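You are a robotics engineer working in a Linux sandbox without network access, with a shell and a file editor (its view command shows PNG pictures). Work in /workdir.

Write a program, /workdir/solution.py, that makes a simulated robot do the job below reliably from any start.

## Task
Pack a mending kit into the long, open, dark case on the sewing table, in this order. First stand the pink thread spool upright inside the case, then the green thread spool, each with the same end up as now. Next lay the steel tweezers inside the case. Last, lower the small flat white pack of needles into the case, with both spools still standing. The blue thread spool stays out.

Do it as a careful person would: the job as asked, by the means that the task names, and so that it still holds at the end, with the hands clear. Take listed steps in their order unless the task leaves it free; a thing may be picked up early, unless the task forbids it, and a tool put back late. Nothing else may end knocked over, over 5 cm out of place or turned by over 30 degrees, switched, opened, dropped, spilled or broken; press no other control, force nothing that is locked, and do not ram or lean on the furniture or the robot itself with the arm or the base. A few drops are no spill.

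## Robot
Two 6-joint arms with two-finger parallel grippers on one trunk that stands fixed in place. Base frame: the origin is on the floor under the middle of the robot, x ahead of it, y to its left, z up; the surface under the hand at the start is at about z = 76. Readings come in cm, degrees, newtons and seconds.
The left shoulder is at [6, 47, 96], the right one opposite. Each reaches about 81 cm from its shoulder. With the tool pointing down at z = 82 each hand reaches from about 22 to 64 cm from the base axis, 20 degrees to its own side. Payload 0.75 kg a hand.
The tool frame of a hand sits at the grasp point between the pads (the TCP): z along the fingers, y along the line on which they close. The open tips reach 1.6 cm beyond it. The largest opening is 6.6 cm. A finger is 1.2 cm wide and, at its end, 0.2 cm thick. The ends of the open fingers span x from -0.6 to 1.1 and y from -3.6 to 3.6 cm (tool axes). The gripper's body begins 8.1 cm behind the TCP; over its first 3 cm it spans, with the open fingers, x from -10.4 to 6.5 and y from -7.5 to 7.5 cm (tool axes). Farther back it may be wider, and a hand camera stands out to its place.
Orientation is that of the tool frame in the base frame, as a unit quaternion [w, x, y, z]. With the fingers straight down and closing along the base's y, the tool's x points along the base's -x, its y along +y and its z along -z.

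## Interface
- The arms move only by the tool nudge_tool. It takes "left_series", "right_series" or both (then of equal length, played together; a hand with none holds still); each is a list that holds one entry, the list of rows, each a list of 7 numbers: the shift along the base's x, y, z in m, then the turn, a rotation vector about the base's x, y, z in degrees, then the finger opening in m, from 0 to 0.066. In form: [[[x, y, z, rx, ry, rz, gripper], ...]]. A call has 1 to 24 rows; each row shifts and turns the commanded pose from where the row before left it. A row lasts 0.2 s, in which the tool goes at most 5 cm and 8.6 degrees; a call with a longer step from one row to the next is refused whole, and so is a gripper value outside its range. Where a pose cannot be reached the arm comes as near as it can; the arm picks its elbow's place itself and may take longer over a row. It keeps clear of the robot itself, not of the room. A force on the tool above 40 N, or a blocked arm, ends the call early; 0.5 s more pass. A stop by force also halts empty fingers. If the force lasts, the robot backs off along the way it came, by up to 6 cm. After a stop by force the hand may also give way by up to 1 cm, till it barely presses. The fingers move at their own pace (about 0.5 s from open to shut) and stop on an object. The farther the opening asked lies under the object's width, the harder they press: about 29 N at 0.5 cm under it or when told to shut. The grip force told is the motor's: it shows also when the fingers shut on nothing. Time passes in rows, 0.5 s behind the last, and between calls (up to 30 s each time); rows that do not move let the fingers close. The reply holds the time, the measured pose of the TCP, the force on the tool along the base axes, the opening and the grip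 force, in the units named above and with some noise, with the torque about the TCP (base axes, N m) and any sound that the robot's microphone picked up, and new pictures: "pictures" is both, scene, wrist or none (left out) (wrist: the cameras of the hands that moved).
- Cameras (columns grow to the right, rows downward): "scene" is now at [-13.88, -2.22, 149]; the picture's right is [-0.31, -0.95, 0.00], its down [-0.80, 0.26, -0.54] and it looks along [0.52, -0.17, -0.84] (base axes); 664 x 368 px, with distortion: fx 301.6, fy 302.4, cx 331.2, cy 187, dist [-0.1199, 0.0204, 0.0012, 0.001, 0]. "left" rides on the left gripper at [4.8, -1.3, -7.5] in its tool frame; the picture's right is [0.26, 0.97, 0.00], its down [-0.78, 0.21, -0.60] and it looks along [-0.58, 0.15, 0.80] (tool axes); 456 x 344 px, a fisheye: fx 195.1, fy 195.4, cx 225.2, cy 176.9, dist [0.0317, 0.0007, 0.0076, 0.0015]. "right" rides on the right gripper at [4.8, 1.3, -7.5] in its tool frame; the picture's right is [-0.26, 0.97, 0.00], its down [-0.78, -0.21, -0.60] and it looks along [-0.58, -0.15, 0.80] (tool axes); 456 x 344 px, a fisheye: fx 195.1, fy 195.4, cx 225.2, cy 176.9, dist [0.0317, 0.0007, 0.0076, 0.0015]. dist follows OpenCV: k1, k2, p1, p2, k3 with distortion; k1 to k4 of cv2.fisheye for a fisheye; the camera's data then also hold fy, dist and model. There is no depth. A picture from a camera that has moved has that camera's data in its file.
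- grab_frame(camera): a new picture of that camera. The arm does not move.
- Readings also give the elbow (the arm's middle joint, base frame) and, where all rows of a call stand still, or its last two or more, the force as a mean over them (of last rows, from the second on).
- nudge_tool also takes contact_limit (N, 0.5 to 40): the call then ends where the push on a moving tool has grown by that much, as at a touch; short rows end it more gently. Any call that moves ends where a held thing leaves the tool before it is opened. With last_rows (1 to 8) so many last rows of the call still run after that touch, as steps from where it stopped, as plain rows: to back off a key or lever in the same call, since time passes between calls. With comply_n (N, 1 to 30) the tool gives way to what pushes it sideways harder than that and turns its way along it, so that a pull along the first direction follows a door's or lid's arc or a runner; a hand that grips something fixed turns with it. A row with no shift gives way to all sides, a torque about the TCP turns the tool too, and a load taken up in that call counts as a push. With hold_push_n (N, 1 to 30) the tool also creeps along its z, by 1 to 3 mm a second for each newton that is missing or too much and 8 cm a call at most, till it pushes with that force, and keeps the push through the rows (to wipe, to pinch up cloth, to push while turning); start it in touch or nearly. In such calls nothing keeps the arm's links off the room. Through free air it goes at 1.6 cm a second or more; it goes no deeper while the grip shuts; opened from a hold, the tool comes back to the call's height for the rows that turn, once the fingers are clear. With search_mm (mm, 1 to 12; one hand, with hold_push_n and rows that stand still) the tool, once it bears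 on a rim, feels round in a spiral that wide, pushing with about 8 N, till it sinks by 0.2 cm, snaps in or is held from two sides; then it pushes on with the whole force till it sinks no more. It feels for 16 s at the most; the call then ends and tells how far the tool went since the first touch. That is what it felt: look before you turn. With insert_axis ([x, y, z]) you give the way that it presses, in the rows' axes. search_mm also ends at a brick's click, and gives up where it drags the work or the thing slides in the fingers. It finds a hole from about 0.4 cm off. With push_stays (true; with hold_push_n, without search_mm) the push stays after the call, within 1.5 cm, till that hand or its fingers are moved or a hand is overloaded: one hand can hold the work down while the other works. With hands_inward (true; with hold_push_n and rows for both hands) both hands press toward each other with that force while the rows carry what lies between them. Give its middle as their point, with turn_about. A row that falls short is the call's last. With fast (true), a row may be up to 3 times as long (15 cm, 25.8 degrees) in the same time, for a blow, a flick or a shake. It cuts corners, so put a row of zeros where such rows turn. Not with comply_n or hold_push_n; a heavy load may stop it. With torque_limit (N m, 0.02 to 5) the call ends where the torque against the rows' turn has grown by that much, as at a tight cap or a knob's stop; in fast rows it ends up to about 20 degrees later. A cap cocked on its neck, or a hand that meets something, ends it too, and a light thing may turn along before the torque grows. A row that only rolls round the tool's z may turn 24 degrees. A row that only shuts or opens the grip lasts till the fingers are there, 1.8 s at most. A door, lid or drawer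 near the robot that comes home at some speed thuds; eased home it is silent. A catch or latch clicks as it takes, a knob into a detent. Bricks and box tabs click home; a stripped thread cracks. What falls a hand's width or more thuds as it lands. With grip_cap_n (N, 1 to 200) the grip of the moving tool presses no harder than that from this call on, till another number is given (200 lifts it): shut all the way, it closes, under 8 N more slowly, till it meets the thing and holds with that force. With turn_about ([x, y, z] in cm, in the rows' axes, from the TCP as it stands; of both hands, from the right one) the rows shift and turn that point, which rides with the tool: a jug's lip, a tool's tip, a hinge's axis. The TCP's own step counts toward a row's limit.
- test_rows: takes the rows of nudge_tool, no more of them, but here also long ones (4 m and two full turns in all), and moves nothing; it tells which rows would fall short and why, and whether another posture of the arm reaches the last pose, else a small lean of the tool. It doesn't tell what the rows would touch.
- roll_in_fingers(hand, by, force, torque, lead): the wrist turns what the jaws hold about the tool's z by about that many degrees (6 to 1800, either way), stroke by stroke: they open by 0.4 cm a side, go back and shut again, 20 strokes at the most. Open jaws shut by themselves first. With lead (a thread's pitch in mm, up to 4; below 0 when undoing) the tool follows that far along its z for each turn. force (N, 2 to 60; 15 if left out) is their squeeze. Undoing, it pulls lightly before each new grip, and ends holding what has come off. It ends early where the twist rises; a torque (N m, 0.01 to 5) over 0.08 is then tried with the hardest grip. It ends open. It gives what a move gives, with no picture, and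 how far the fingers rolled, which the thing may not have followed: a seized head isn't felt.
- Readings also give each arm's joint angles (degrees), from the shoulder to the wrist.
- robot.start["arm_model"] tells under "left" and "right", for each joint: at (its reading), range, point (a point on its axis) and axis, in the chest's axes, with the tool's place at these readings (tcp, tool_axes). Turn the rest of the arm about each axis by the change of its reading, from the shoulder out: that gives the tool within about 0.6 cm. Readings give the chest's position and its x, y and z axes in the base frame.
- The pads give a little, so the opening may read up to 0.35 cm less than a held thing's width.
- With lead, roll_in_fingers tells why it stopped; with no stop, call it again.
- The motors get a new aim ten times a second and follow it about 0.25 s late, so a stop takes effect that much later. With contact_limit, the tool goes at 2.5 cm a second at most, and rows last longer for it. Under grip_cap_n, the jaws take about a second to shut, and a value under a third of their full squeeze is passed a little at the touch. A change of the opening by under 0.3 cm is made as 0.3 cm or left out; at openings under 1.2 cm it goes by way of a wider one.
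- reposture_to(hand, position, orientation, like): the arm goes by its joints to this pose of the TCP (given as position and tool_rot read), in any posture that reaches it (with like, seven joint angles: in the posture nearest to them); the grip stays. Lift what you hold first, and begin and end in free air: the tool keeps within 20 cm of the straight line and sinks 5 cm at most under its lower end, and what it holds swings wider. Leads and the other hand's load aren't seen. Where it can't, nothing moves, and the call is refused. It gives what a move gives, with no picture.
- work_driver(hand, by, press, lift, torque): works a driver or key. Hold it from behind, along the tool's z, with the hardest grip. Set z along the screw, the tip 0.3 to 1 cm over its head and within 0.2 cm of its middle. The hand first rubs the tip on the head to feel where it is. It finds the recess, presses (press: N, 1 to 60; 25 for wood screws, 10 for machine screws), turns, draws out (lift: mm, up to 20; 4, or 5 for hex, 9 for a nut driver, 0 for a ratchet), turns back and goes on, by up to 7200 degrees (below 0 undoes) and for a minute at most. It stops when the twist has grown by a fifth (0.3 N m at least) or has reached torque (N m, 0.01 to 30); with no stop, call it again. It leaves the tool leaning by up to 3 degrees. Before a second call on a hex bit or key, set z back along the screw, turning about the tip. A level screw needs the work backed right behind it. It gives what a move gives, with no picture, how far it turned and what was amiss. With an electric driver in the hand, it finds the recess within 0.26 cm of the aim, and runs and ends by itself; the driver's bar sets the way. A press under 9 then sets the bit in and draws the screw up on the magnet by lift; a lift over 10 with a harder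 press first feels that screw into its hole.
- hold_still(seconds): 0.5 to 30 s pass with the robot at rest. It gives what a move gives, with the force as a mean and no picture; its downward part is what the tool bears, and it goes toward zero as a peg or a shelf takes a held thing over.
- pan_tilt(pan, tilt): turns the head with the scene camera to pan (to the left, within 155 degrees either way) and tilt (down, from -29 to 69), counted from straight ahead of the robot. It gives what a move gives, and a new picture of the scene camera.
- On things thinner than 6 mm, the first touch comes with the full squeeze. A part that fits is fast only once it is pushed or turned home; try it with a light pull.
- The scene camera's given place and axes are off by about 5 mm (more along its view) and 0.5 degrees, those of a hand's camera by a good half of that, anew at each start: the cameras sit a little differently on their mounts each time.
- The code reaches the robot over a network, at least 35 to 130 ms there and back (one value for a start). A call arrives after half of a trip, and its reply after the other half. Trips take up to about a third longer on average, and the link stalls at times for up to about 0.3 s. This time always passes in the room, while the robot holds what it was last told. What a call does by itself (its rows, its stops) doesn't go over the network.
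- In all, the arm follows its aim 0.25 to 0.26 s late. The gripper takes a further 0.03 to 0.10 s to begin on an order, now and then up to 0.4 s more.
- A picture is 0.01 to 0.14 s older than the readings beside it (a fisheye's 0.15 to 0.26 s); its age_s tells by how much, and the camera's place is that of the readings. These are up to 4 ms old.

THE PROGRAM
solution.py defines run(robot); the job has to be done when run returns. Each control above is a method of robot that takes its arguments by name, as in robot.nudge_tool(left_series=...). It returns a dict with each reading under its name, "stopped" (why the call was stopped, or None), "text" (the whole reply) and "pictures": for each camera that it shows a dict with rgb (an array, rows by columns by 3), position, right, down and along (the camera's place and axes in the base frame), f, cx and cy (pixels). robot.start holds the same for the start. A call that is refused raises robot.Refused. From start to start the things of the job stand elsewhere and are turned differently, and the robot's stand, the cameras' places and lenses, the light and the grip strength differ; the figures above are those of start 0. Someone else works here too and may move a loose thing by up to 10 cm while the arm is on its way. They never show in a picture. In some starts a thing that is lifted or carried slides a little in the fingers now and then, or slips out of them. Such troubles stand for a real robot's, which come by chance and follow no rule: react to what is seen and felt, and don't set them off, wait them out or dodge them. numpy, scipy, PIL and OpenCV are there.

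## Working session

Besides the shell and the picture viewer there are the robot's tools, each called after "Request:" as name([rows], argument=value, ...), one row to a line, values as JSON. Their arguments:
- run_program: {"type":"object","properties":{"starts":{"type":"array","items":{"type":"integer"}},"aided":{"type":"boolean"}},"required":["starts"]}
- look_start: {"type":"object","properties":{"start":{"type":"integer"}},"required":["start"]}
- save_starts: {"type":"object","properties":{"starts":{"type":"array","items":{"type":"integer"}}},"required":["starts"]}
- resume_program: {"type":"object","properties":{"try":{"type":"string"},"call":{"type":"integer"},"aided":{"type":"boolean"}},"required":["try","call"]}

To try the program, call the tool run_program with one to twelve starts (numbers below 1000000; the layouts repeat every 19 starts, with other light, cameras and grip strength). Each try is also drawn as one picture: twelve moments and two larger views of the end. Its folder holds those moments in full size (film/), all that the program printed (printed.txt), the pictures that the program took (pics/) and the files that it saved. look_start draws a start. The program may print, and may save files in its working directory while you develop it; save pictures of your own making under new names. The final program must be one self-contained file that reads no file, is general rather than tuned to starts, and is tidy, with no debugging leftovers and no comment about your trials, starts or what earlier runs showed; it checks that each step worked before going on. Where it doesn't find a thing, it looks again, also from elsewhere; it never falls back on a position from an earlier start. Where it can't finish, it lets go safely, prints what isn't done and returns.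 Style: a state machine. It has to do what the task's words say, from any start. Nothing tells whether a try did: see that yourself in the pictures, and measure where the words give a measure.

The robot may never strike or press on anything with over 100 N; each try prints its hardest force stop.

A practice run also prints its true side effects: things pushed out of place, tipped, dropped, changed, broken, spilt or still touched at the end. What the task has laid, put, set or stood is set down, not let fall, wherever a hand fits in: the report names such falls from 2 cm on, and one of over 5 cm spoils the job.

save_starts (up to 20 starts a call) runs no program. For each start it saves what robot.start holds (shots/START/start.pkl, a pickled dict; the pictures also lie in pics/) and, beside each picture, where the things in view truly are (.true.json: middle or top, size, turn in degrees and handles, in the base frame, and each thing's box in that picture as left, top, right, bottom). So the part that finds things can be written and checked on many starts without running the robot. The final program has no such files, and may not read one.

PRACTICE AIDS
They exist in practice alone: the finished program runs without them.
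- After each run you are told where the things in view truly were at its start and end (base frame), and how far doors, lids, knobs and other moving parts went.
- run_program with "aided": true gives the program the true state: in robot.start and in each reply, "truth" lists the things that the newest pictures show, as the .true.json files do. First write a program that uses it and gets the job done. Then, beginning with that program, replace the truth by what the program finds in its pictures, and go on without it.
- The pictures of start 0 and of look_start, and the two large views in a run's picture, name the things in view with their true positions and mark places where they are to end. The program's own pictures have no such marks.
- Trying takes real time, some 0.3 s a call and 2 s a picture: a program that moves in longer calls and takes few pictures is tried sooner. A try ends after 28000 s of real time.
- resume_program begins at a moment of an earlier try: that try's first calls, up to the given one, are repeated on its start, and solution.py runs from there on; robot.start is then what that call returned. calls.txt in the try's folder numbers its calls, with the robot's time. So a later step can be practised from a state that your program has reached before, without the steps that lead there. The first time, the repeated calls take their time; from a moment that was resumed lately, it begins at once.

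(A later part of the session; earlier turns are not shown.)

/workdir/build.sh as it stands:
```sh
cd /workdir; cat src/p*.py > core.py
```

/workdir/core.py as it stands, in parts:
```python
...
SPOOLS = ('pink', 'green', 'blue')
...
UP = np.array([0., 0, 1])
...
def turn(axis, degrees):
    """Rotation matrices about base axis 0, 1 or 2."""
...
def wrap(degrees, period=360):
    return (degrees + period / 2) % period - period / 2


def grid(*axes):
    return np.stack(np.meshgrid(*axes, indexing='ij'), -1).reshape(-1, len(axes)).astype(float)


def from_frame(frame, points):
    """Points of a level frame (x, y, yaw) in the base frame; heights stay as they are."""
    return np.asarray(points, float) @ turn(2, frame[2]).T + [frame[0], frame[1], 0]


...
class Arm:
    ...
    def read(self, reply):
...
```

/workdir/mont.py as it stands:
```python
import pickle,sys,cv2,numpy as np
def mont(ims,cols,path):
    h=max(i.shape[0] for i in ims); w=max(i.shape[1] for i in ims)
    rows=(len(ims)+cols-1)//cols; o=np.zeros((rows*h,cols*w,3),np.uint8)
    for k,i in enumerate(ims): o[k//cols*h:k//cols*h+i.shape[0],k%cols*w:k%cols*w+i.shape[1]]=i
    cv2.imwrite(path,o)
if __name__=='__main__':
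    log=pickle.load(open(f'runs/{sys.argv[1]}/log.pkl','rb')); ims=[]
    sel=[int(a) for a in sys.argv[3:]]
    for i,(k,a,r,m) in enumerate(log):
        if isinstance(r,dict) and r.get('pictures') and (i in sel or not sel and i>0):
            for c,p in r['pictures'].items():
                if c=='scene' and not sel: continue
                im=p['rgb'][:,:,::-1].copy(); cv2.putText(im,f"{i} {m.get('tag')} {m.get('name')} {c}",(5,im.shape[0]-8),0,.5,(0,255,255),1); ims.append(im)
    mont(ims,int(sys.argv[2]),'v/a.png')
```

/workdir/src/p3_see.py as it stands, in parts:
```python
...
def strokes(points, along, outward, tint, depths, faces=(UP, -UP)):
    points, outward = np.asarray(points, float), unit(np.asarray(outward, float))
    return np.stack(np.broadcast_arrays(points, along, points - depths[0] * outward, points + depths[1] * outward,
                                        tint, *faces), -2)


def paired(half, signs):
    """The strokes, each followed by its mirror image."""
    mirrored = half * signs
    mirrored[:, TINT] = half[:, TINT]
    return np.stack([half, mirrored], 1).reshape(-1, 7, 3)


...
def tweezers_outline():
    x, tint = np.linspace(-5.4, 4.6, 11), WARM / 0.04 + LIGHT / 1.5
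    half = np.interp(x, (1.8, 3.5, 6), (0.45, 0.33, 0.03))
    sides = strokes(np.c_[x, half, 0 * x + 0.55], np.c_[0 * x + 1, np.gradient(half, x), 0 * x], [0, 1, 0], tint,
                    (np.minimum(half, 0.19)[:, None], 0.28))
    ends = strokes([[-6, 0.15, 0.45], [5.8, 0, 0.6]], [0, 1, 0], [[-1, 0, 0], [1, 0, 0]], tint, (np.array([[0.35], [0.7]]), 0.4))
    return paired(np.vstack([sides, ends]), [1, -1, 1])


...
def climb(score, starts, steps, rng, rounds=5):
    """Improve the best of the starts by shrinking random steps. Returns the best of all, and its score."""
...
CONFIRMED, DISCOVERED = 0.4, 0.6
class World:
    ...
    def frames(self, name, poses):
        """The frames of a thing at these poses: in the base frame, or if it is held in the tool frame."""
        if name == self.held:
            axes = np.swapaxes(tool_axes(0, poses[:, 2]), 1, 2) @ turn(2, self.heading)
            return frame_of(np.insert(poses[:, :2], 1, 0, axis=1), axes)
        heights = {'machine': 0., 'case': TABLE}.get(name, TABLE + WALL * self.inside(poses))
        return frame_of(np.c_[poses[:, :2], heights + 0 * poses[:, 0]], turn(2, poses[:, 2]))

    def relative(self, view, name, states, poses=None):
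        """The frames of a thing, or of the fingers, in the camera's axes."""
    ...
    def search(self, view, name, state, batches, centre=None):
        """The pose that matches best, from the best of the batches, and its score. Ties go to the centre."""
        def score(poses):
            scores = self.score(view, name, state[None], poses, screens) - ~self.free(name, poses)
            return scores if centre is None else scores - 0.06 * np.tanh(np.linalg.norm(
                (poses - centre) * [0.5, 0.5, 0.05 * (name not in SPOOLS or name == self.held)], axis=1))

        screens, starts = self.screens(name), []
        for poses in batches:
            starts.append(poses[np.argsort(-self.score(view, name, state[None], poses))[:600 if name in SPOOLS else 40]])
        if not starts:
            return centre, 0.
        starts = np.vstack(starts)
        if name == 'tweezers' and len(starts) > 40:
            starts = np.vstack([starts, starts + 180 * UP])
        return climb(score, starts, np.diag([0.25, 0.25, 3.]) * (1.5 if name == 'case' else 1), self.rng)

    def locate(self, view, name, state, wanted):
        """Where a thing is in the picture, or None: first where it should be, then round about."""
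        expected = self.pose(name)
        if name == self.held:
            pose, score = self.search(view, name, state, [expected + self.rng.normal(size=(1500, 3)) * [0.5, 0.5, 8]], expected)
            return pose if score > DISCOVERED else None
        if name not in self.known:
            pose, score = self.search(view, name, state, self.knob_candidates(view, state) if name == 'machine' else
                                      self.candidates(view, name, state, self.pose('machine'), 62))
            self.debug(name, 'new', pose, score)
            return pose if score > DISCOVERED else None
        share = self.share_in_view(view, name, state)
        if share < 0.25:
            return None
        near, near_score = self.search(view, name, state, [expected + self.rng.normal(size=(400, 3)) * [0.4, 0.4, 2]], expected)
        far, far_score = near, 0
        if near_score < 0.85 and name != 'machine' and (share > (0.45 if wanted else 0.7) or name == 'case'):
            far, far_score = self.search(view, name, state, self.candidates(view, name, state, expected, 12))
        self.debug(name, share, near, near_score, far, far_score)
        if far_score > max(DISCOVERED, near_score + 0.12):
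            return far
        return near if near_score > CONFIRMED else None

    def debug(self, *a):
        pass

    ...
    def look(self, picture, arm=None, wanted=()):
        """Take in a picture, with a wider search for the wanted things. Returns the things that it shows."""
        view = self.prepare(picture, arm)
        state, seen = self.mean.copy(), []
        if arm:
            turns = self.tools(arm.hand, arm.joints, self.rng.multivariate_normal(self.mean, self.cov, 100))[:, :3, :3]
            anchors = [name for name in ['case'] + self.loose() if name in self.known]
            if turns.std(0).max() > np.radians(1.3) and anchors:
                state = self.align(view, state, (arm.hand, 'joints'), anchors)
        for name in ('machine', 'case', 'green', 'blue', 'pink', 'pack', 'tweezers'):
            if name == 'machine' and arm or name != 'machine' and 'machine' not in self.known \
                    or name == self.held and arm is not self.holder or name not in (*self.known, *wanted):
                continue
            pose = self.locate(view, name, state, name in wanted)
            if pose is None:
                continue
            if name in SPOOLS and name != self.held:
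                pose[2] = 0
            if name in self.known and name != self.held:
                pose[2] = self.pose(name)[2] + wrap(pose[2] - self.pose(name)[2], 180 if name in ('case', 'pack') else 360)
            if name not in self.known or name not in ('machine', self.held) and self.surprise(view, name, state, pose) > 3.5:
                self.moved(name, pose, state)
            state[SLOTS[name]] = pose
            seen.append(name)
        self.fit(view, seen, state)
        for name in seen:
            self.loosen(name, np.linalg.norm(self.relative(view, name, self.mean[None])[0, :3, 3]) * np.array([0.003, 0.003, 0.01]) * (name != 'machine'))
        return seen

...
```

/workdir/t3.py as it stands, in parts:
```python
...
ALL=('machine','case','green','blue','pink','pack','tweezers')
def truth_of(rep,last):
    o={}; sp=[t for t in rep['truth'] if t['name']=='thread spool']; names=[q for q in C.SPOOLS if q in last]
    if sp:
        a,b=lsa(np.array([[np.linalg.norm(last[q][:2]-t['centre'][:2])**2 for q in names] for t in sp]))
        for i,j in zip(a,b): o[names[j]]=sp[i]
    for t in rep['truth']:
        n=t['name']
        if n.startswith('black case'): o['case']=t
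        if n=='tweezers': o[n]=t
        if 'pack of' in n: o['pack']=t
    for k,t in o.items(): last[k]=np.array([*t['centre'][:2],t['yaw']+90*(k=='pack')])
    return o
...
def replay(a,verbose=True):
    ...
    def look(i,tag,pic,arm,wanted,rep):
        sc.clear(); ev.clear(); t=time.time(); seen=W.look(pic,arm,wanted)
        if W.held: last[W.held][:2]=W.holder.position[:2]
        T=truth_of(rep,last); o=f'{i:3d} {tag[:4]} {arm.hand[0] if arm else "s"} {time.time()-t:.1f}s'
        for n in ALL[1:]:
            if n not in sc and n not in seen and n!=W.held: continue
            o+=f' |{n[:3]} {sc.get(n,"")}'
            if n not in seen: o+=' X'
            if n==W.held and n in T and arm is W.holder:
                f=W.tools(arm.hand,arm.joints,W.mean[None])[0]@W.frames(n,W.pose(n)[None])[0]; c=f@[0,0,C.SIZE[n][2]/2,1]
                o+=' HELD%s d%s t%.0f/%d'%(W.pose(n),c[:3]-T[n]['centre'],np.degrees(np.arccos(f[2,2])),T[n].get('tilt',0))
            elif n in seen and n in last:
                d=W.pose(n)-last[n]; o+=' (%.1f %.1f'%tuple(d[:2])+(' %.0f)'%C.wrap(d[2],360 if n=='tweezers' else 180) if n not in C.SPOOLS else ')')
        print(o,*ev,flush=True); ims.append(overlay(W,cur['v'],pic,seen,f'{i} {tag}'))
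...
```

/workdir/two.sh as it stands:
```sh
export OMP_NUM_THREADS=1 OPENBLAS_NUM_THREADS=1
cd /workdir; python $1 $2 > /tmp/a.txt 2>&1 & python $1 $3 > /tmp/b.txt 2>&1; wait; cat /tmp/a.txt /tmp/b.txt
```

View /workdir/v/a.png

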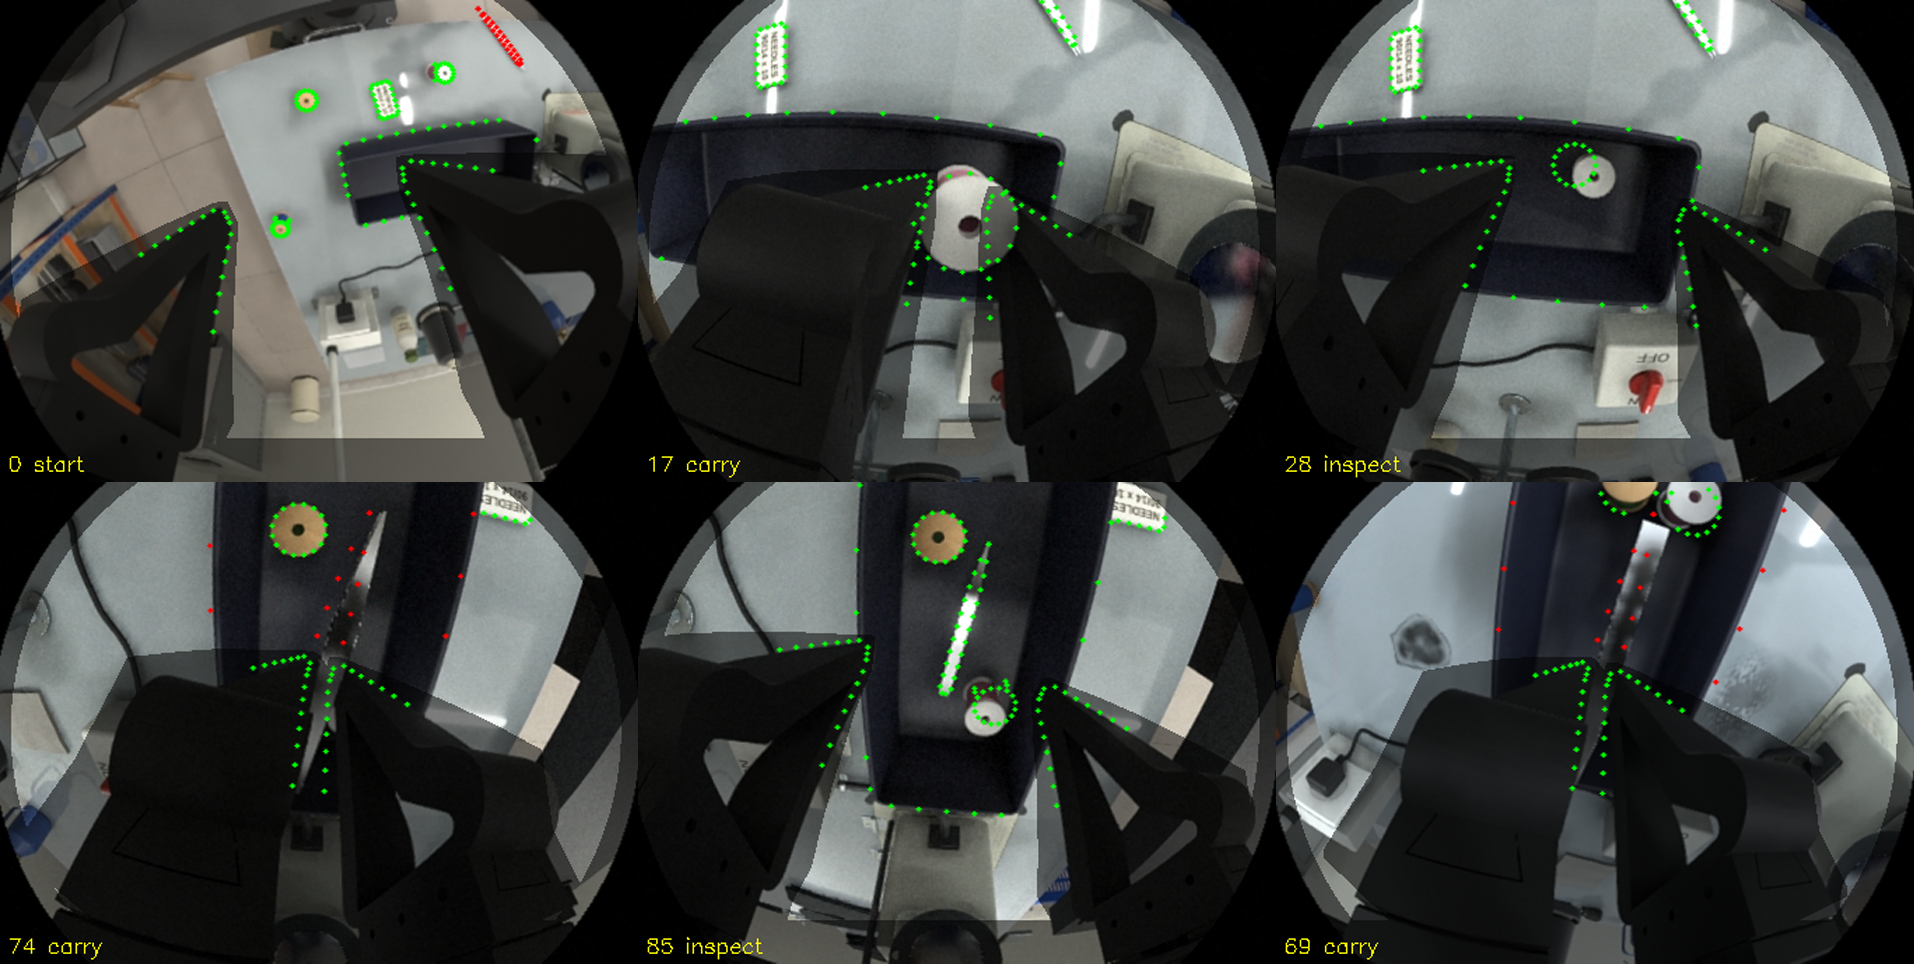

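```bash
cd /workdir && python - <<'E'
s=open('src/p3_see.py').read()
s=s.replace("turn(2, poses[:, 2]))\n\n    def relative","turn(2, poses[:, 2] * (name not in SPOOLS)))\n\n    def relative")
s=s.replace("""            if name in SPOOLS and name != self.held:
                pose[2] = 0
            if name in self.known and name != self.held:
                pose[2] = self.pose(name)[2] + wrap(pose[2] - self.pose(name)[2], 180 if name in ('case', 'pack') else 360)
""","""            if name in self.known:
                pose[2] = self.pose(name)[2] + wrap(pose[2] - self.pose(name)[2], 360 if name == 'tweezers' else 180)
""")
s=s.replace("""    ends = strokes([[-6, 0.15, 0.45], [5.8, 0, 0.6]], [0, 1, 0], [[-1, 0, 0], [1, 0, 0]], tint, (np.array([[0.35], [0.7]]), 0.4))
    return paired(np.vstack([sides, ends]), [1, -1, 1])""","""    butt = strokes(grid([-6], (0.05, 0.15, 0.25), [0.45]), [0, 1, 0], [-1, 0, 0], tint, (0.35, 0.4))
    tip = strokes(grid((5.6, 5.8), [0], [0.6]), [0, 1, 0], [1, 0, 0], tint, (0.8, 0.5))
    return paired(np.vstack([sides, butt, tip]), [1, -1, 1])""")
s=s.replace("""        if name == 'tweezers' and len(starts) > 40:
            starts = np.vstack([starts, starts + 180 * UP])
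        return climb(score, starts, np.diag([0.25, 0.25, 3.]) * (1.5 if name == 'case' else 1), self.rng)
""","""        steps = np.diag([0.25, 0.25, 3.]) * (1.5 if name == 'case' else 1)
        pose, best = climb(score, starts, steps, self.rng)
        if name != 'tweezers' or name == self.held:
            return pose, best
        # Their sides match nearly as well when they are shifted along, or turned end for end.
        shifted = from_frame(pose, grid(np.arange(-3, 3.1, 0.2), [0], pose[2] + np.array([0, 180])))
        return climb(score, shifted, steps / 3, self.rng)
""")
s=s.replace("return pose if score > DISCOVERED else None\n        if name not in","self.debug(name, 1, pose, score, pose, 0)\n            return pose if score > CONFIRMED else None\n        if name not in")
open('src/p3_see.py','w').write(s)
s=open('t3.py').read()
s=s.replace("""            o+=f' |{n[:3]} {sc.get(n,"")}'""","""            if QUIET and n not in wanted and n!='case' and n in seen and n in last and np.linalg.norm(W.pose(n)[:2]-last[n][:2]-W.pose('case')[:2]+last['case'][:2])<.6: continue
            o+=f' |{n[:3]} {sc.get(n,"")}'""").replace("def truth_of","QUIET=True\ndef truth_of")
open('t3.py','w').write(s)
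E
sh build.sh; bash two.sh t3.py "009_start0 010_start9" "010_start17 010_start12 010_start3" | cut -c1-220 | grep -v "^ *[0-9]* lowe"
```

```text
== 009_start0
  5 surv s 3.9s |cas n0.99 (0.6 0.2 0) |gre n1.00 (0.4 0.1) |blu n1.00 (0.5 0.1) |pin n1.00 (0.5 0.3) |pac n1.00 (0.5 0.1 1) |twe n0.73 (0.5 0.6 180)
  0 star l 0.5s |cas 59% 0.77/0.79 (0.7 -0.3 0) tweezers MOVED [ -0.2  -0.5 178.9]
  0 star r 0.7s |cas 47% 0.68/0.71 (0.4 -0.5 0) |twe 25% 0.31 X
  8 appr l 0.2s |pin 100% 1.00 (0.1 -0.5)
 10 desc l 0.2s |pin 100% 1.00 (0.0 -0.5)
 17 carr l 0.4s |cas 50% 0.70/0.74 (0.2 -0.4 0) |pin 100% 1.00 HELD[ -0.2   2.9 -12.7] d[-0.4 -0.3  0.5] t2/3
 32 insp l 0.5s |cas 59% 0.76/0.78 (0.1 -0.4 0) |pin 100% 1.00 (-0.2 -0.4)
 36 appr r 0.1s |gre 100% 0.99 (-0.0 -0.3)
 38 desc r 0.1s |gre 100% 1.00 (-0.0 -0.3)
 45 carr r 0.3s |cas 41% 0.69/0.72 (0.3 -0.2 0) |gre 100% 0.98 HELD[ 1.1  3.4  7.9] d[ 0.  -0.2  0.1] t3/5
 56 insp r 0.6s |cas 50% 0.77/0.79 (0.4 -0.1 1) |gre 100% 0.91 (0.1 -0.2) |blu 100% 0.53/0.56 (-0.3 -0.3)
 60 appr l 0.4s |cas 31% 0.54/0.55 (0.2 -0.1 1) |twe 100% 1.00 (-0.1 -0.2 1)
 62 desc l 0.2s |twe 100% 0.96 (-0.1 -0.3 1)
 69 carr l 0.2s |twe 100% 0.65 HELD[-0.2  1.   3.8] d[ 0.1 -0.3  0.7] t6/5
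 80 insp l 0.5s |cas 38% 0.62/0.63 (-0.0 -0.2 1) |twe 100% 1.00 (-0.0 -0.1 1)
 84 appr r 0.1s |pac 100% 1.00 (-0.1 -0.2 -0)
 86 desc r 0.1s |pac 100% 0.97 (-0.0 -0.2 -0)
 94 surv s 0.6s |cas 97% 0.98 (0.0 -0.2 0) |gre 100% 0.88 (-0.2 -0.2) |blu 100% 0.99 (-0.3 -0.2) |pin 100% 1.00 (-0.1 -0.2) |pac 100% 1.00 (-0.1 -0.2 -0) |twe 94% 0.80/0.83 (-0.0 -0.2 0)
 97 appr r 0.1s |pac 100% 1.00 (-0.1 -0.2 -0)
 99 desc r 0.1s |pac 100% 0.99 (-0.1 -0.2 -0)
107 carr r 0.6s |cas 50% 0.61/0.62 (0.5 -0.1 0) |pac 100% 1.00 HELD[ 0.2  1.6 -6.7] d[ 0.2 -0.3  0.3] t4/3 |twe 81% 0.75/0.79 (-1.2 -0.4 0)
118 insp r 0.5s |cas 56% 0.72/0.75 (0.3 -0.2 0) |pac 100% 1.00 (0.0 -0.2 0) |twe 66% 0.74 (-1.4 -0.6 -1) tweezers MOVED [ 2.9  0.5 -0. ]
120 surv s 0.7s |cas 100% 1.00 (0.3 -0.2 0) |gre 100% 0.88 (0.0 -0.1) |blu 100% 1.00 (-0.2 -0.3) |pin 100% 0.97 (-0.1 -0.2) |pac 70% 0.99 (0.0 -0.2 0) |twe 75% 0.81/0.82 (-1.4 -0.5 -0)
machine [  0.2  -0.1 359.4] ('left', array([ 0.6, -0.2,  0.2, -2.6, -0.2, -0.5]), array([-0.4,  0.2,  0. , -0.2,  0.5, -0.2])) ('right', array([ 0.3, -0.2,  0.2, -0.6, -0.4, -1.5]), array([ 0. ,  0.1, -0.3,  0.3,  0. , -
== 010_start9
  5 surv s 4.7s |cas n1.00 (0.9 -0.2 -0) |gre n1.00 (0.5 -0.2) |blu n0.93 (0.6 -0.2) |pin n1.00 (0.7 -0.0) |pac n1.00 (0.7 -0.2 -1) |twe n0.56 X
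  0 star l 1.9s |cas 25% 0.41/0.43 (0.7 -0.2 -0) |twe n0.94 (0.1 -0.3 1)
  0 star r 0.9s |cas 41% 0.64/0.66 (0.7 -0.7 -1)
  9 appr l 0.4s |cas 34% 0.59/0.60 (-0.0 -0.7 -0) |pin 100% 0.99 (-0.0 -0.5)
 11 desc l 0.4s |cas 25% 0.49/0.55 (-0.1 -0.8 -0) |pin 100% 1.00 (-0.1 -0.6)
 18 carr l 0.2s |pin 100% 0.89 HELD[ -1.1   3.  -19.2] d[-0.4 -0.5 -0.2] t2/3
 30 insp l 0.6s |cas 25% 0.47/0.49 (-0.2 -0.8 -0) |pin 100% 1.00 (-0.6 -0.5)
 35 appr r 0.2s |pin 100% 0.98 (-0.5 -0.4)
 37 desc r 0.4s |pin 94% 1.00 (-0.4 -0.4)
 44 carr r 0.3s |cas 38% 0.65/0.68 (-0.2 -0.5 0) |pin 100% 1.00 HELD[ -0.9   2.7 -25.9] d[-0.1 -0.3  0.2] t5/6
 55 insp r 0.4s |cas 56% 0.76/0.79 (-0.2 -0.6 0) |pin 100% 1.00 (-0.1 -0.3)
 61 appr l 0.5s |cas 28% 0.54/0.57 (-0.1 -0.5 0) |gre 100% 1.00 (-0.2 -0.3)
 63 desc l 0.5s |cas 25% 0.52/0.54 (-0.1 -0.4 0) |gre 100% 1.00 (-0.2 -0.3)
 71 carr l 0.5s |cas 47% 0.74/0.76 (-0.2 -0.4 0) |gre 100% 1.00 HELD[ -0.4   2.5 -21.8] d[-0.3  0.   0.6] t6/4 |blu 33% 0.37 X
 85 insp l 0.6s |cas 53% 0.77/0.78 (-0.2 -0.2 0) |gre 100% 1.00 (-0.3 -0.1) |blu 29% 0.27 X
 88 appr l 0.5s |cas 31% 0.34/0.41 X |twe 94% 0.99 (-0.3 -0.2 -0)
 90 desc l 0.2s |twe 100% 1.00 (-0.3 -0.1 -0)
 97 carr l 0.4s |cas 25% 0.47/0.49 (-0.2 -0.2 0) |twe 100% 0.52 HELD[ 1.   1.3 -0.4] d[-0.3  0.8  0.3] t2/2
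112 insp l 0.3s |twe 100% 0.89 (-0.3 -0.2 -0)
117 appr r 0.2s |twe 100% 0.97 (-0.2 -0.1 -0)
119 desc r 0.2s |twe 100% 0.92 (-0.2 -0.1 -0)
129 carr r 0.5s |cas 25% 0.45/0.45 (-0.1 -0.0 -0) |twe 100% 0.64 HELD[  0.    1.4 -19.8] d[-0.1  0.3  0.2] t10/10
143 insp r 0.7s |cas 38% 0.65/0.66 (-0.1 0.0 -0) |twe 100% 0.90 (-0.1 0.6 -0)
146 appr r 0.7s |cas 66% 0.79/0.82 (-0.0 -0.0 0) |pac 100% 1.00 (-0.1 -0.0 -0)
148 desc r 0.4s |cas 28% 0.49/0.41 (0.0 -0.0 0) |pac 100% 1.00 (-0.2 -0.0 -0)
156 carr r 0.8s |cas 28% 0.64/0.64 (-0.2 -0.0 0) |pac 100% 0.95 HELD[ 1.   2.   1.4] d[-0.1 -0.  -0. ] t16/14
170 insp r 1.2s |cas 34% 0.64/0.66 (-0.1 -0.2 1) |pac 70% 0.90 (0.4 -0.1 -1) |twe 100% 0.79/0.81 (0.1 0.9 1)
172 surv s 0.4s |cas 100% 0.99 (0.0 -0.2 1) |gre 96% 0.95 (-0.2 -0.1) |blu 100% 0.93 (-0.0 -0.1) |pin 100% 1.00 (0.0 -0.1)
machine [-0.2  0.  -0.1] ('left', array([ 1.1, -0. , -0.1, -2. ,  1.3,  2.6]), array([ 0.1,  0.1,  0.1, -0.1,  0.1, -0. ])) ('right', array([ 1.6,  0.3, -0.4, -3.9, -0. , -0.9]), array([-0.2, -0.1,  0.4,  0. , -0.2, -0.1
== 010_start17
  5 surv s 3.9s |cas n1.00 (0.2 0.1 -0) |gre n0.94 (-0.1 0.1) |blu n0.99 (-0.1 -0.0) |pin n1.00 (0.0 0.2) |pac n1.00 (0.1 0.1 -0) |twe n0.62 (-1.8 -1.3 1)
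  0 star l 0.7s |cas 50% 0.73/0.74 (0.2 0.5 1) |twe 100% 0.48/0.51 (-1.2 -0.4 1)
  0 star r 1.0s |cas 66% 0.78/0.81 (-0.1 0.2 1) |twe 100% 0.29/0.39 X
  8 appr l 0.5s |cas 25% 0.49/0.51 (-0.0 -0.0 0) |pin 100% 1.00 (-0.3 -0.1) |twe 66% 0.47 (-1.3 -0.6 -178) tweezers MOVED [   1.2    1.1 -177.3]
 10 desc l 0.2s |pin 100% 1.00 (-0.3 -0.2) |twe 28% 0.27 X
 17 carr l 0.6s |cas 41% 0.65/0.66 (-0.3 -0.1 1) |pin 100% 1.00 HELD[ -0.3   3.  -14.7] d[-0.5 -0.3  0.5] t1/1
 28 insp l 0.5s |cas 47% 0.69/0.71 (-0.4 -0.2 1) |pin 100% 1.00 (-0.6 -0.3)
 32 appr r 0.2s |gre 100% 1.00 (-0.3 -0.1)
 34 desc r 0.1s |gre 100% -0.01/0.79 (-0.1 0.0) green MOVED [ 6.6 -4.2 -0.6]
 38 appr r 0.2s |gre 100% 1.00 (-0.1 -0.1)
 40 desc r 0.2s |gre 100% 1.00 (-0.0 -0.1)
 48 carr r 0.3s |cas 50% 0.72/0.74 (-0.2 0.1 1) |gre 100% 0.93 HELD[ -0.7   3.2 -21. ] d[-0.3  0.2  0.2] t2/2
 59 insp r 0.4s |cas 56% 0.77/0.78 (-0.2 0.3 1) |gre 100% 1.00 (-0.2 0.1)
 64 appr l 0.6s |cas 31% 0.48/0.50 (-0.1 0.1 1) |twe 91% 0.80/0.86 (-0.9 -0.5 1) tweezers MOVED [  -0.1   -0.3 -179. ]
 66 desc l 0.4s |twe 100% 0.81/0.84 (-0.4 -0.1 0)
 74 carr l 0.1s |twe 100% 0.57 HELD[ 0.2  0.7  7.5] d[-0.  -0.   1.2] t9/2
 85 insp l 0.5s |cas 44% 0.66/0.68 (-0.2 -0.1 0) |twe 100% 0.99 (-0.2 -0.0 0)
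 89 appr r 0.1s |pac 100% 1.00 (-0.1 0.0 0)
 91 desc r 0.1s |pac 100% 1.00 (-0.1 0.0 0)
 99 carr r 0.6s |cas 25% 0.53/0.55 (-0.2 -0.1 0) |pac 100% 0.93 HELD[ 0.4  1.8 -0.2] d[-0.2  0.1  0.1] t3/3
111 insp r 0.5s |cas 34% 0.61/0.63 (-0.2 0.0 0) |pac 100% 1.00 (-0.2 0.1 0) tweezers MOVED [   0.1    0.4  179.8]
113 surv s 0.3s |cas 100% 1.00 (-0.0 0.0 0) |gre 100% 0.94 (-0.3 -0.1) |blu 100% 1.00 (-0.3 0.1) |pin 32% 0.72 (-0.1 0.0) |pac 30% 0.62 (-0.1 0.1 0)
machine [   0.     0.2  359.4] ('left', array([ 0.3, -0.5,  0.7, -0.5, -0.1, -0.1]), array([-0.2,  0.3,  0.4, -0.1,  0.1,  0.2])) ('right', array([-0.1, -0.3,  0.3,  1. , -0.3,  0.3]), array([ 0. ,  0.1,  0.5, -0. ,  0.4
== 010_start12
  5 surv s 4.9s |cas n0.97 (0.4 -1.0 -1) |gre n0.99 (0.1 -1.2) |blu n0.95 (-0.1 -1.2) |pin n1.00 (0.4 -1.0) |pac n1.00 (0.1 -1.1 -2) |twe n0.71 (0.2 -0.7 180)
  0 star l 0.8s |cas 47% 0.76/0.77 (0.4 -0.9 -1) tweezers MOVED [  0.4  -0.1 178.6]
  0 star r 1.3s |cas 72% 0.83/0.84 (-0.1 -0.5 -1) |blu 96% 0.89 (-0.7 -0.7)
  9 appr l 0.3s |pin 100% 0.99 (0.6 -0.5)
 11 desc l 0.2s |pin 100% 0.99 (0.4 -0.5)
 20 carr l 0.3s |cas 53% 0.70/0.75 (0.3 -0.7 -1) |pin 100% 1.00 HELD[ -0.8   3.8 -25.7] d[ 0.2 -0.5  0.1] t2/13
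 36 insp l 0.7s |cas 53% 0.73/0.74 (0.3 -0.4 -1) |pin 100% 1.00 (0.1 -0.4)
 40 appr r 0.5s |cas 38% 0.56/0.60 (0.3 -0.4 -1) |gre 100% 0.93 (0.1 -0.5)
 42 desc r 0.4s |cas 34% 0.54/0.56 (0.3 -0.3 -1) |gre 100% 0.99 (0.1 -0.5)
 49 carr r 0.7s |cas 47% 0.71/0.74 (0.3 -0.4 -1) |gre 100% 0.93 HELD[ -0.4   3.1 -24.9] d[ 0.5 -0.3  0.5] t4/4
 61 insp r 0.8s |cas 56% 0.78/0.79 (0.3 -0.4 -1) |gre 100% 1.00 (0.3 -0.3) |twe 100% 0.30/0.40 X
 66 appr l 0.3s |cas 31% 0.53/0.62 (0.4 -0.4 -1) |twe 100% 0.94 (0.3 -0.2 -0)
 68 desc l 0.1s |twe 100% 1.00 (0.3 -0.2 -0)
 75 carr l 0.2s |twe 100% 0.73 HELD[  0.3   1.6  16.2] d[ 0.2 -0.2  0.4] t7/7
 88 insp l 0.5s |cas 41% 0.68/0.69 (0.3 -0.4 -0) |twe 100% 1.00 (0.3 -0.4 -1)
 92 appr r 0.2s |pac 100% 0.81/0.82 (0.1 -0.4 -1)
 94 desc r 0.1s |pac 100% 1.00 (0.1 -0.4 -1)
101 carr r 0.4s |cas 38% 0.60/0.60 (0.3 -0.4 -1) |pac 100% 1.00 HELD[ 0.4  1.7 -5. ] d[ 0.4 -0.3  0.2] t10/10
114 insp r 0.5s |cas 41% 0.65/0.66 (0.3 -0.4 -0) |pac 100% 1.00 (0.4 -0.2 0)
116 surv s 0.4s |cas 100% 0.96 (0.4 -0.4 -0) |gre 100% 0.93 (0.2 -0.3) |blu 100% 0.95 (-0.0 -0.4) |pin 100% 0.99 (0.2 -0.4) |pac 70% 0.99 (0.4 -0.3 0) |twe 75% 0.90 (0.1 -0.5 -1)
machine [ 0.5 -0.3 -0.8] ('left', array([ 0.1, -0.1, -0.3, -1. , -0.1, -4.9]), array([ 0.3, -0.1, -0.4, -0.1, -0.1, -0.3])) ('right', array([-0.9, -0.1,  0. ,  0.6,  0.9, -3.2]), array([-0.1,  0.2, -0. ,  0.1,  0.2,  0.1
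== 010_start3
  5 surv s 4.5s |cas n0.96 (0.5 0.8 0) |gre n0.98 (0.3 0.8) |blu n1.00 (0.4 0.8) |pin n1.00 (0.2 0.9) |pac n1.00 (0.4 0.7 0) |twe n0.70 (0.0 1.0 1)
  0 star l 1.0s |cas 53% 0.75/0.76 (0.1 0.6 0)
  0 star r 0.9s |cas 41% 0.66/0.70 (-0.1 0.3 0)
  8 appr l 0.6s |cas 34% 0.62/0.63 (0.0 0.2 0) |pin 100% 1.00 (-0.0 0.5)
 10 desc l 0.3s |pin 100% 1.00 (0.0 0.4)
 17 carr l 0.4s |cas 53% 0.63/0.66 (0.0 0.3 0) |pin 100% 1.00 HELD[ -0.3   2.8 -10.6] d[-0.1  0.3  0.3] t3/5
 28 insp l 0.4s |cas 62% 0.66/0.69 (0.2 0.2 0) |pin 100% 1.00 (-0.0 0.3)
 32 appr r 0.3s |gre 100% 0.99 (-0.2 -0.1)
 34 desc r 0.3s |gre 100% 1.00 (-0.1 -0.1)
 42 carr r 0.9s |cas 59% 0.79/0.81 (0.1 0.0 -0) |gre 100% 0.96 HELD[ -0.8   3.2 -17.7] d[-0.3  0.   0.2] t4/4
 56 insp r 1.0s |cas 56% 0.74/0.76 (0.2 -0.0 -0) |gre 100% 0.99 (-0.1 0.1)
 60 appr l 0.8s |cas 31% 0.58/0.60 (0.2 -0.1 -0) |twe 94% 0.73/0.76 (-0.2 0.0 -0)
 62 desc l 0.5s |twe 100% 0.72/0.76 (-0.3 0.2 -1)
 72 carr l 0.2s |twe 100% 0.66 HELD[ 0.7  1.8  7.5] d[-0.4  0.2  0.1] t4/6
 85 insp l 0.5s |cas 41% 0.65/0.66 (0.0 0.1 -0) |twe 100% 0.99 (-0.5 0.2 -0)
 90 appr r 0.2s |pac 100% 0.88 (-0.2 0.0 -0)
 92 desc r 0.3s |pac 100% 0.13/1.00 (-0.1 -0.0 1) pack MOVED [ 7.2 -3.2  2.9]
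 96 appr r 0.6s |cas 41% 0.64/0.67 (-0.0 0.1 -0) |pac 100% 0.77/0.78 (-0.3 -0.2 1)
 98 desc r 0.2s |pac 100% 1.00 (-0.3 -0.2 1)
105 carr r 1.0s |cas 53% 0.69/0.71 (-0.1 -0.0 -0) |pac 100% 1.00 HELD[ 0.4  1.7 -5. ] d[-0.2  0.  -0. ] t3/3 |twe 88% 0.77/0.83 (-2.2 0.6 -180) tweezers MOVED [  -1.2    0.  -177.9]
119 insp r 0.7s |cas 53% 0.74/0.77 (-0.2 0.0 0) |pac 100% 1.00 (-0.2 0.1 0) |twe 62% 0.80 (-1.9 0.6 -179)
121 surv s 1.0s |cas 100% 0.96 (-0.1 -0.0 -0) |gre 100% 0.82/0.83 (-0.3 0.0) |blu 100% 1.00 (-0.3 -0.1) |pin 100% 0.97 (-0.3 0.0) |pac 100% 1.00 (-0.2 0.1 0) |twe 66% 0.72/0.80 (-1.6 0.5 -2) tweezers MOVED [  0.1  -0.  1
machine [-0.1  0.1 -0.7] ('left', array([-0.7,  0.2, -0.1,  2.1,  0.3,  0.1]), array([-0. ,  0. , -0. ,  0.2,  0.2, -0.1])) ('right', array([ 0.3,  0.3, -0.5, -1.4,  1.5, -1.3]), array([-0.1, -0.2,  0. ,  0.1,  0.1, -0.2
```

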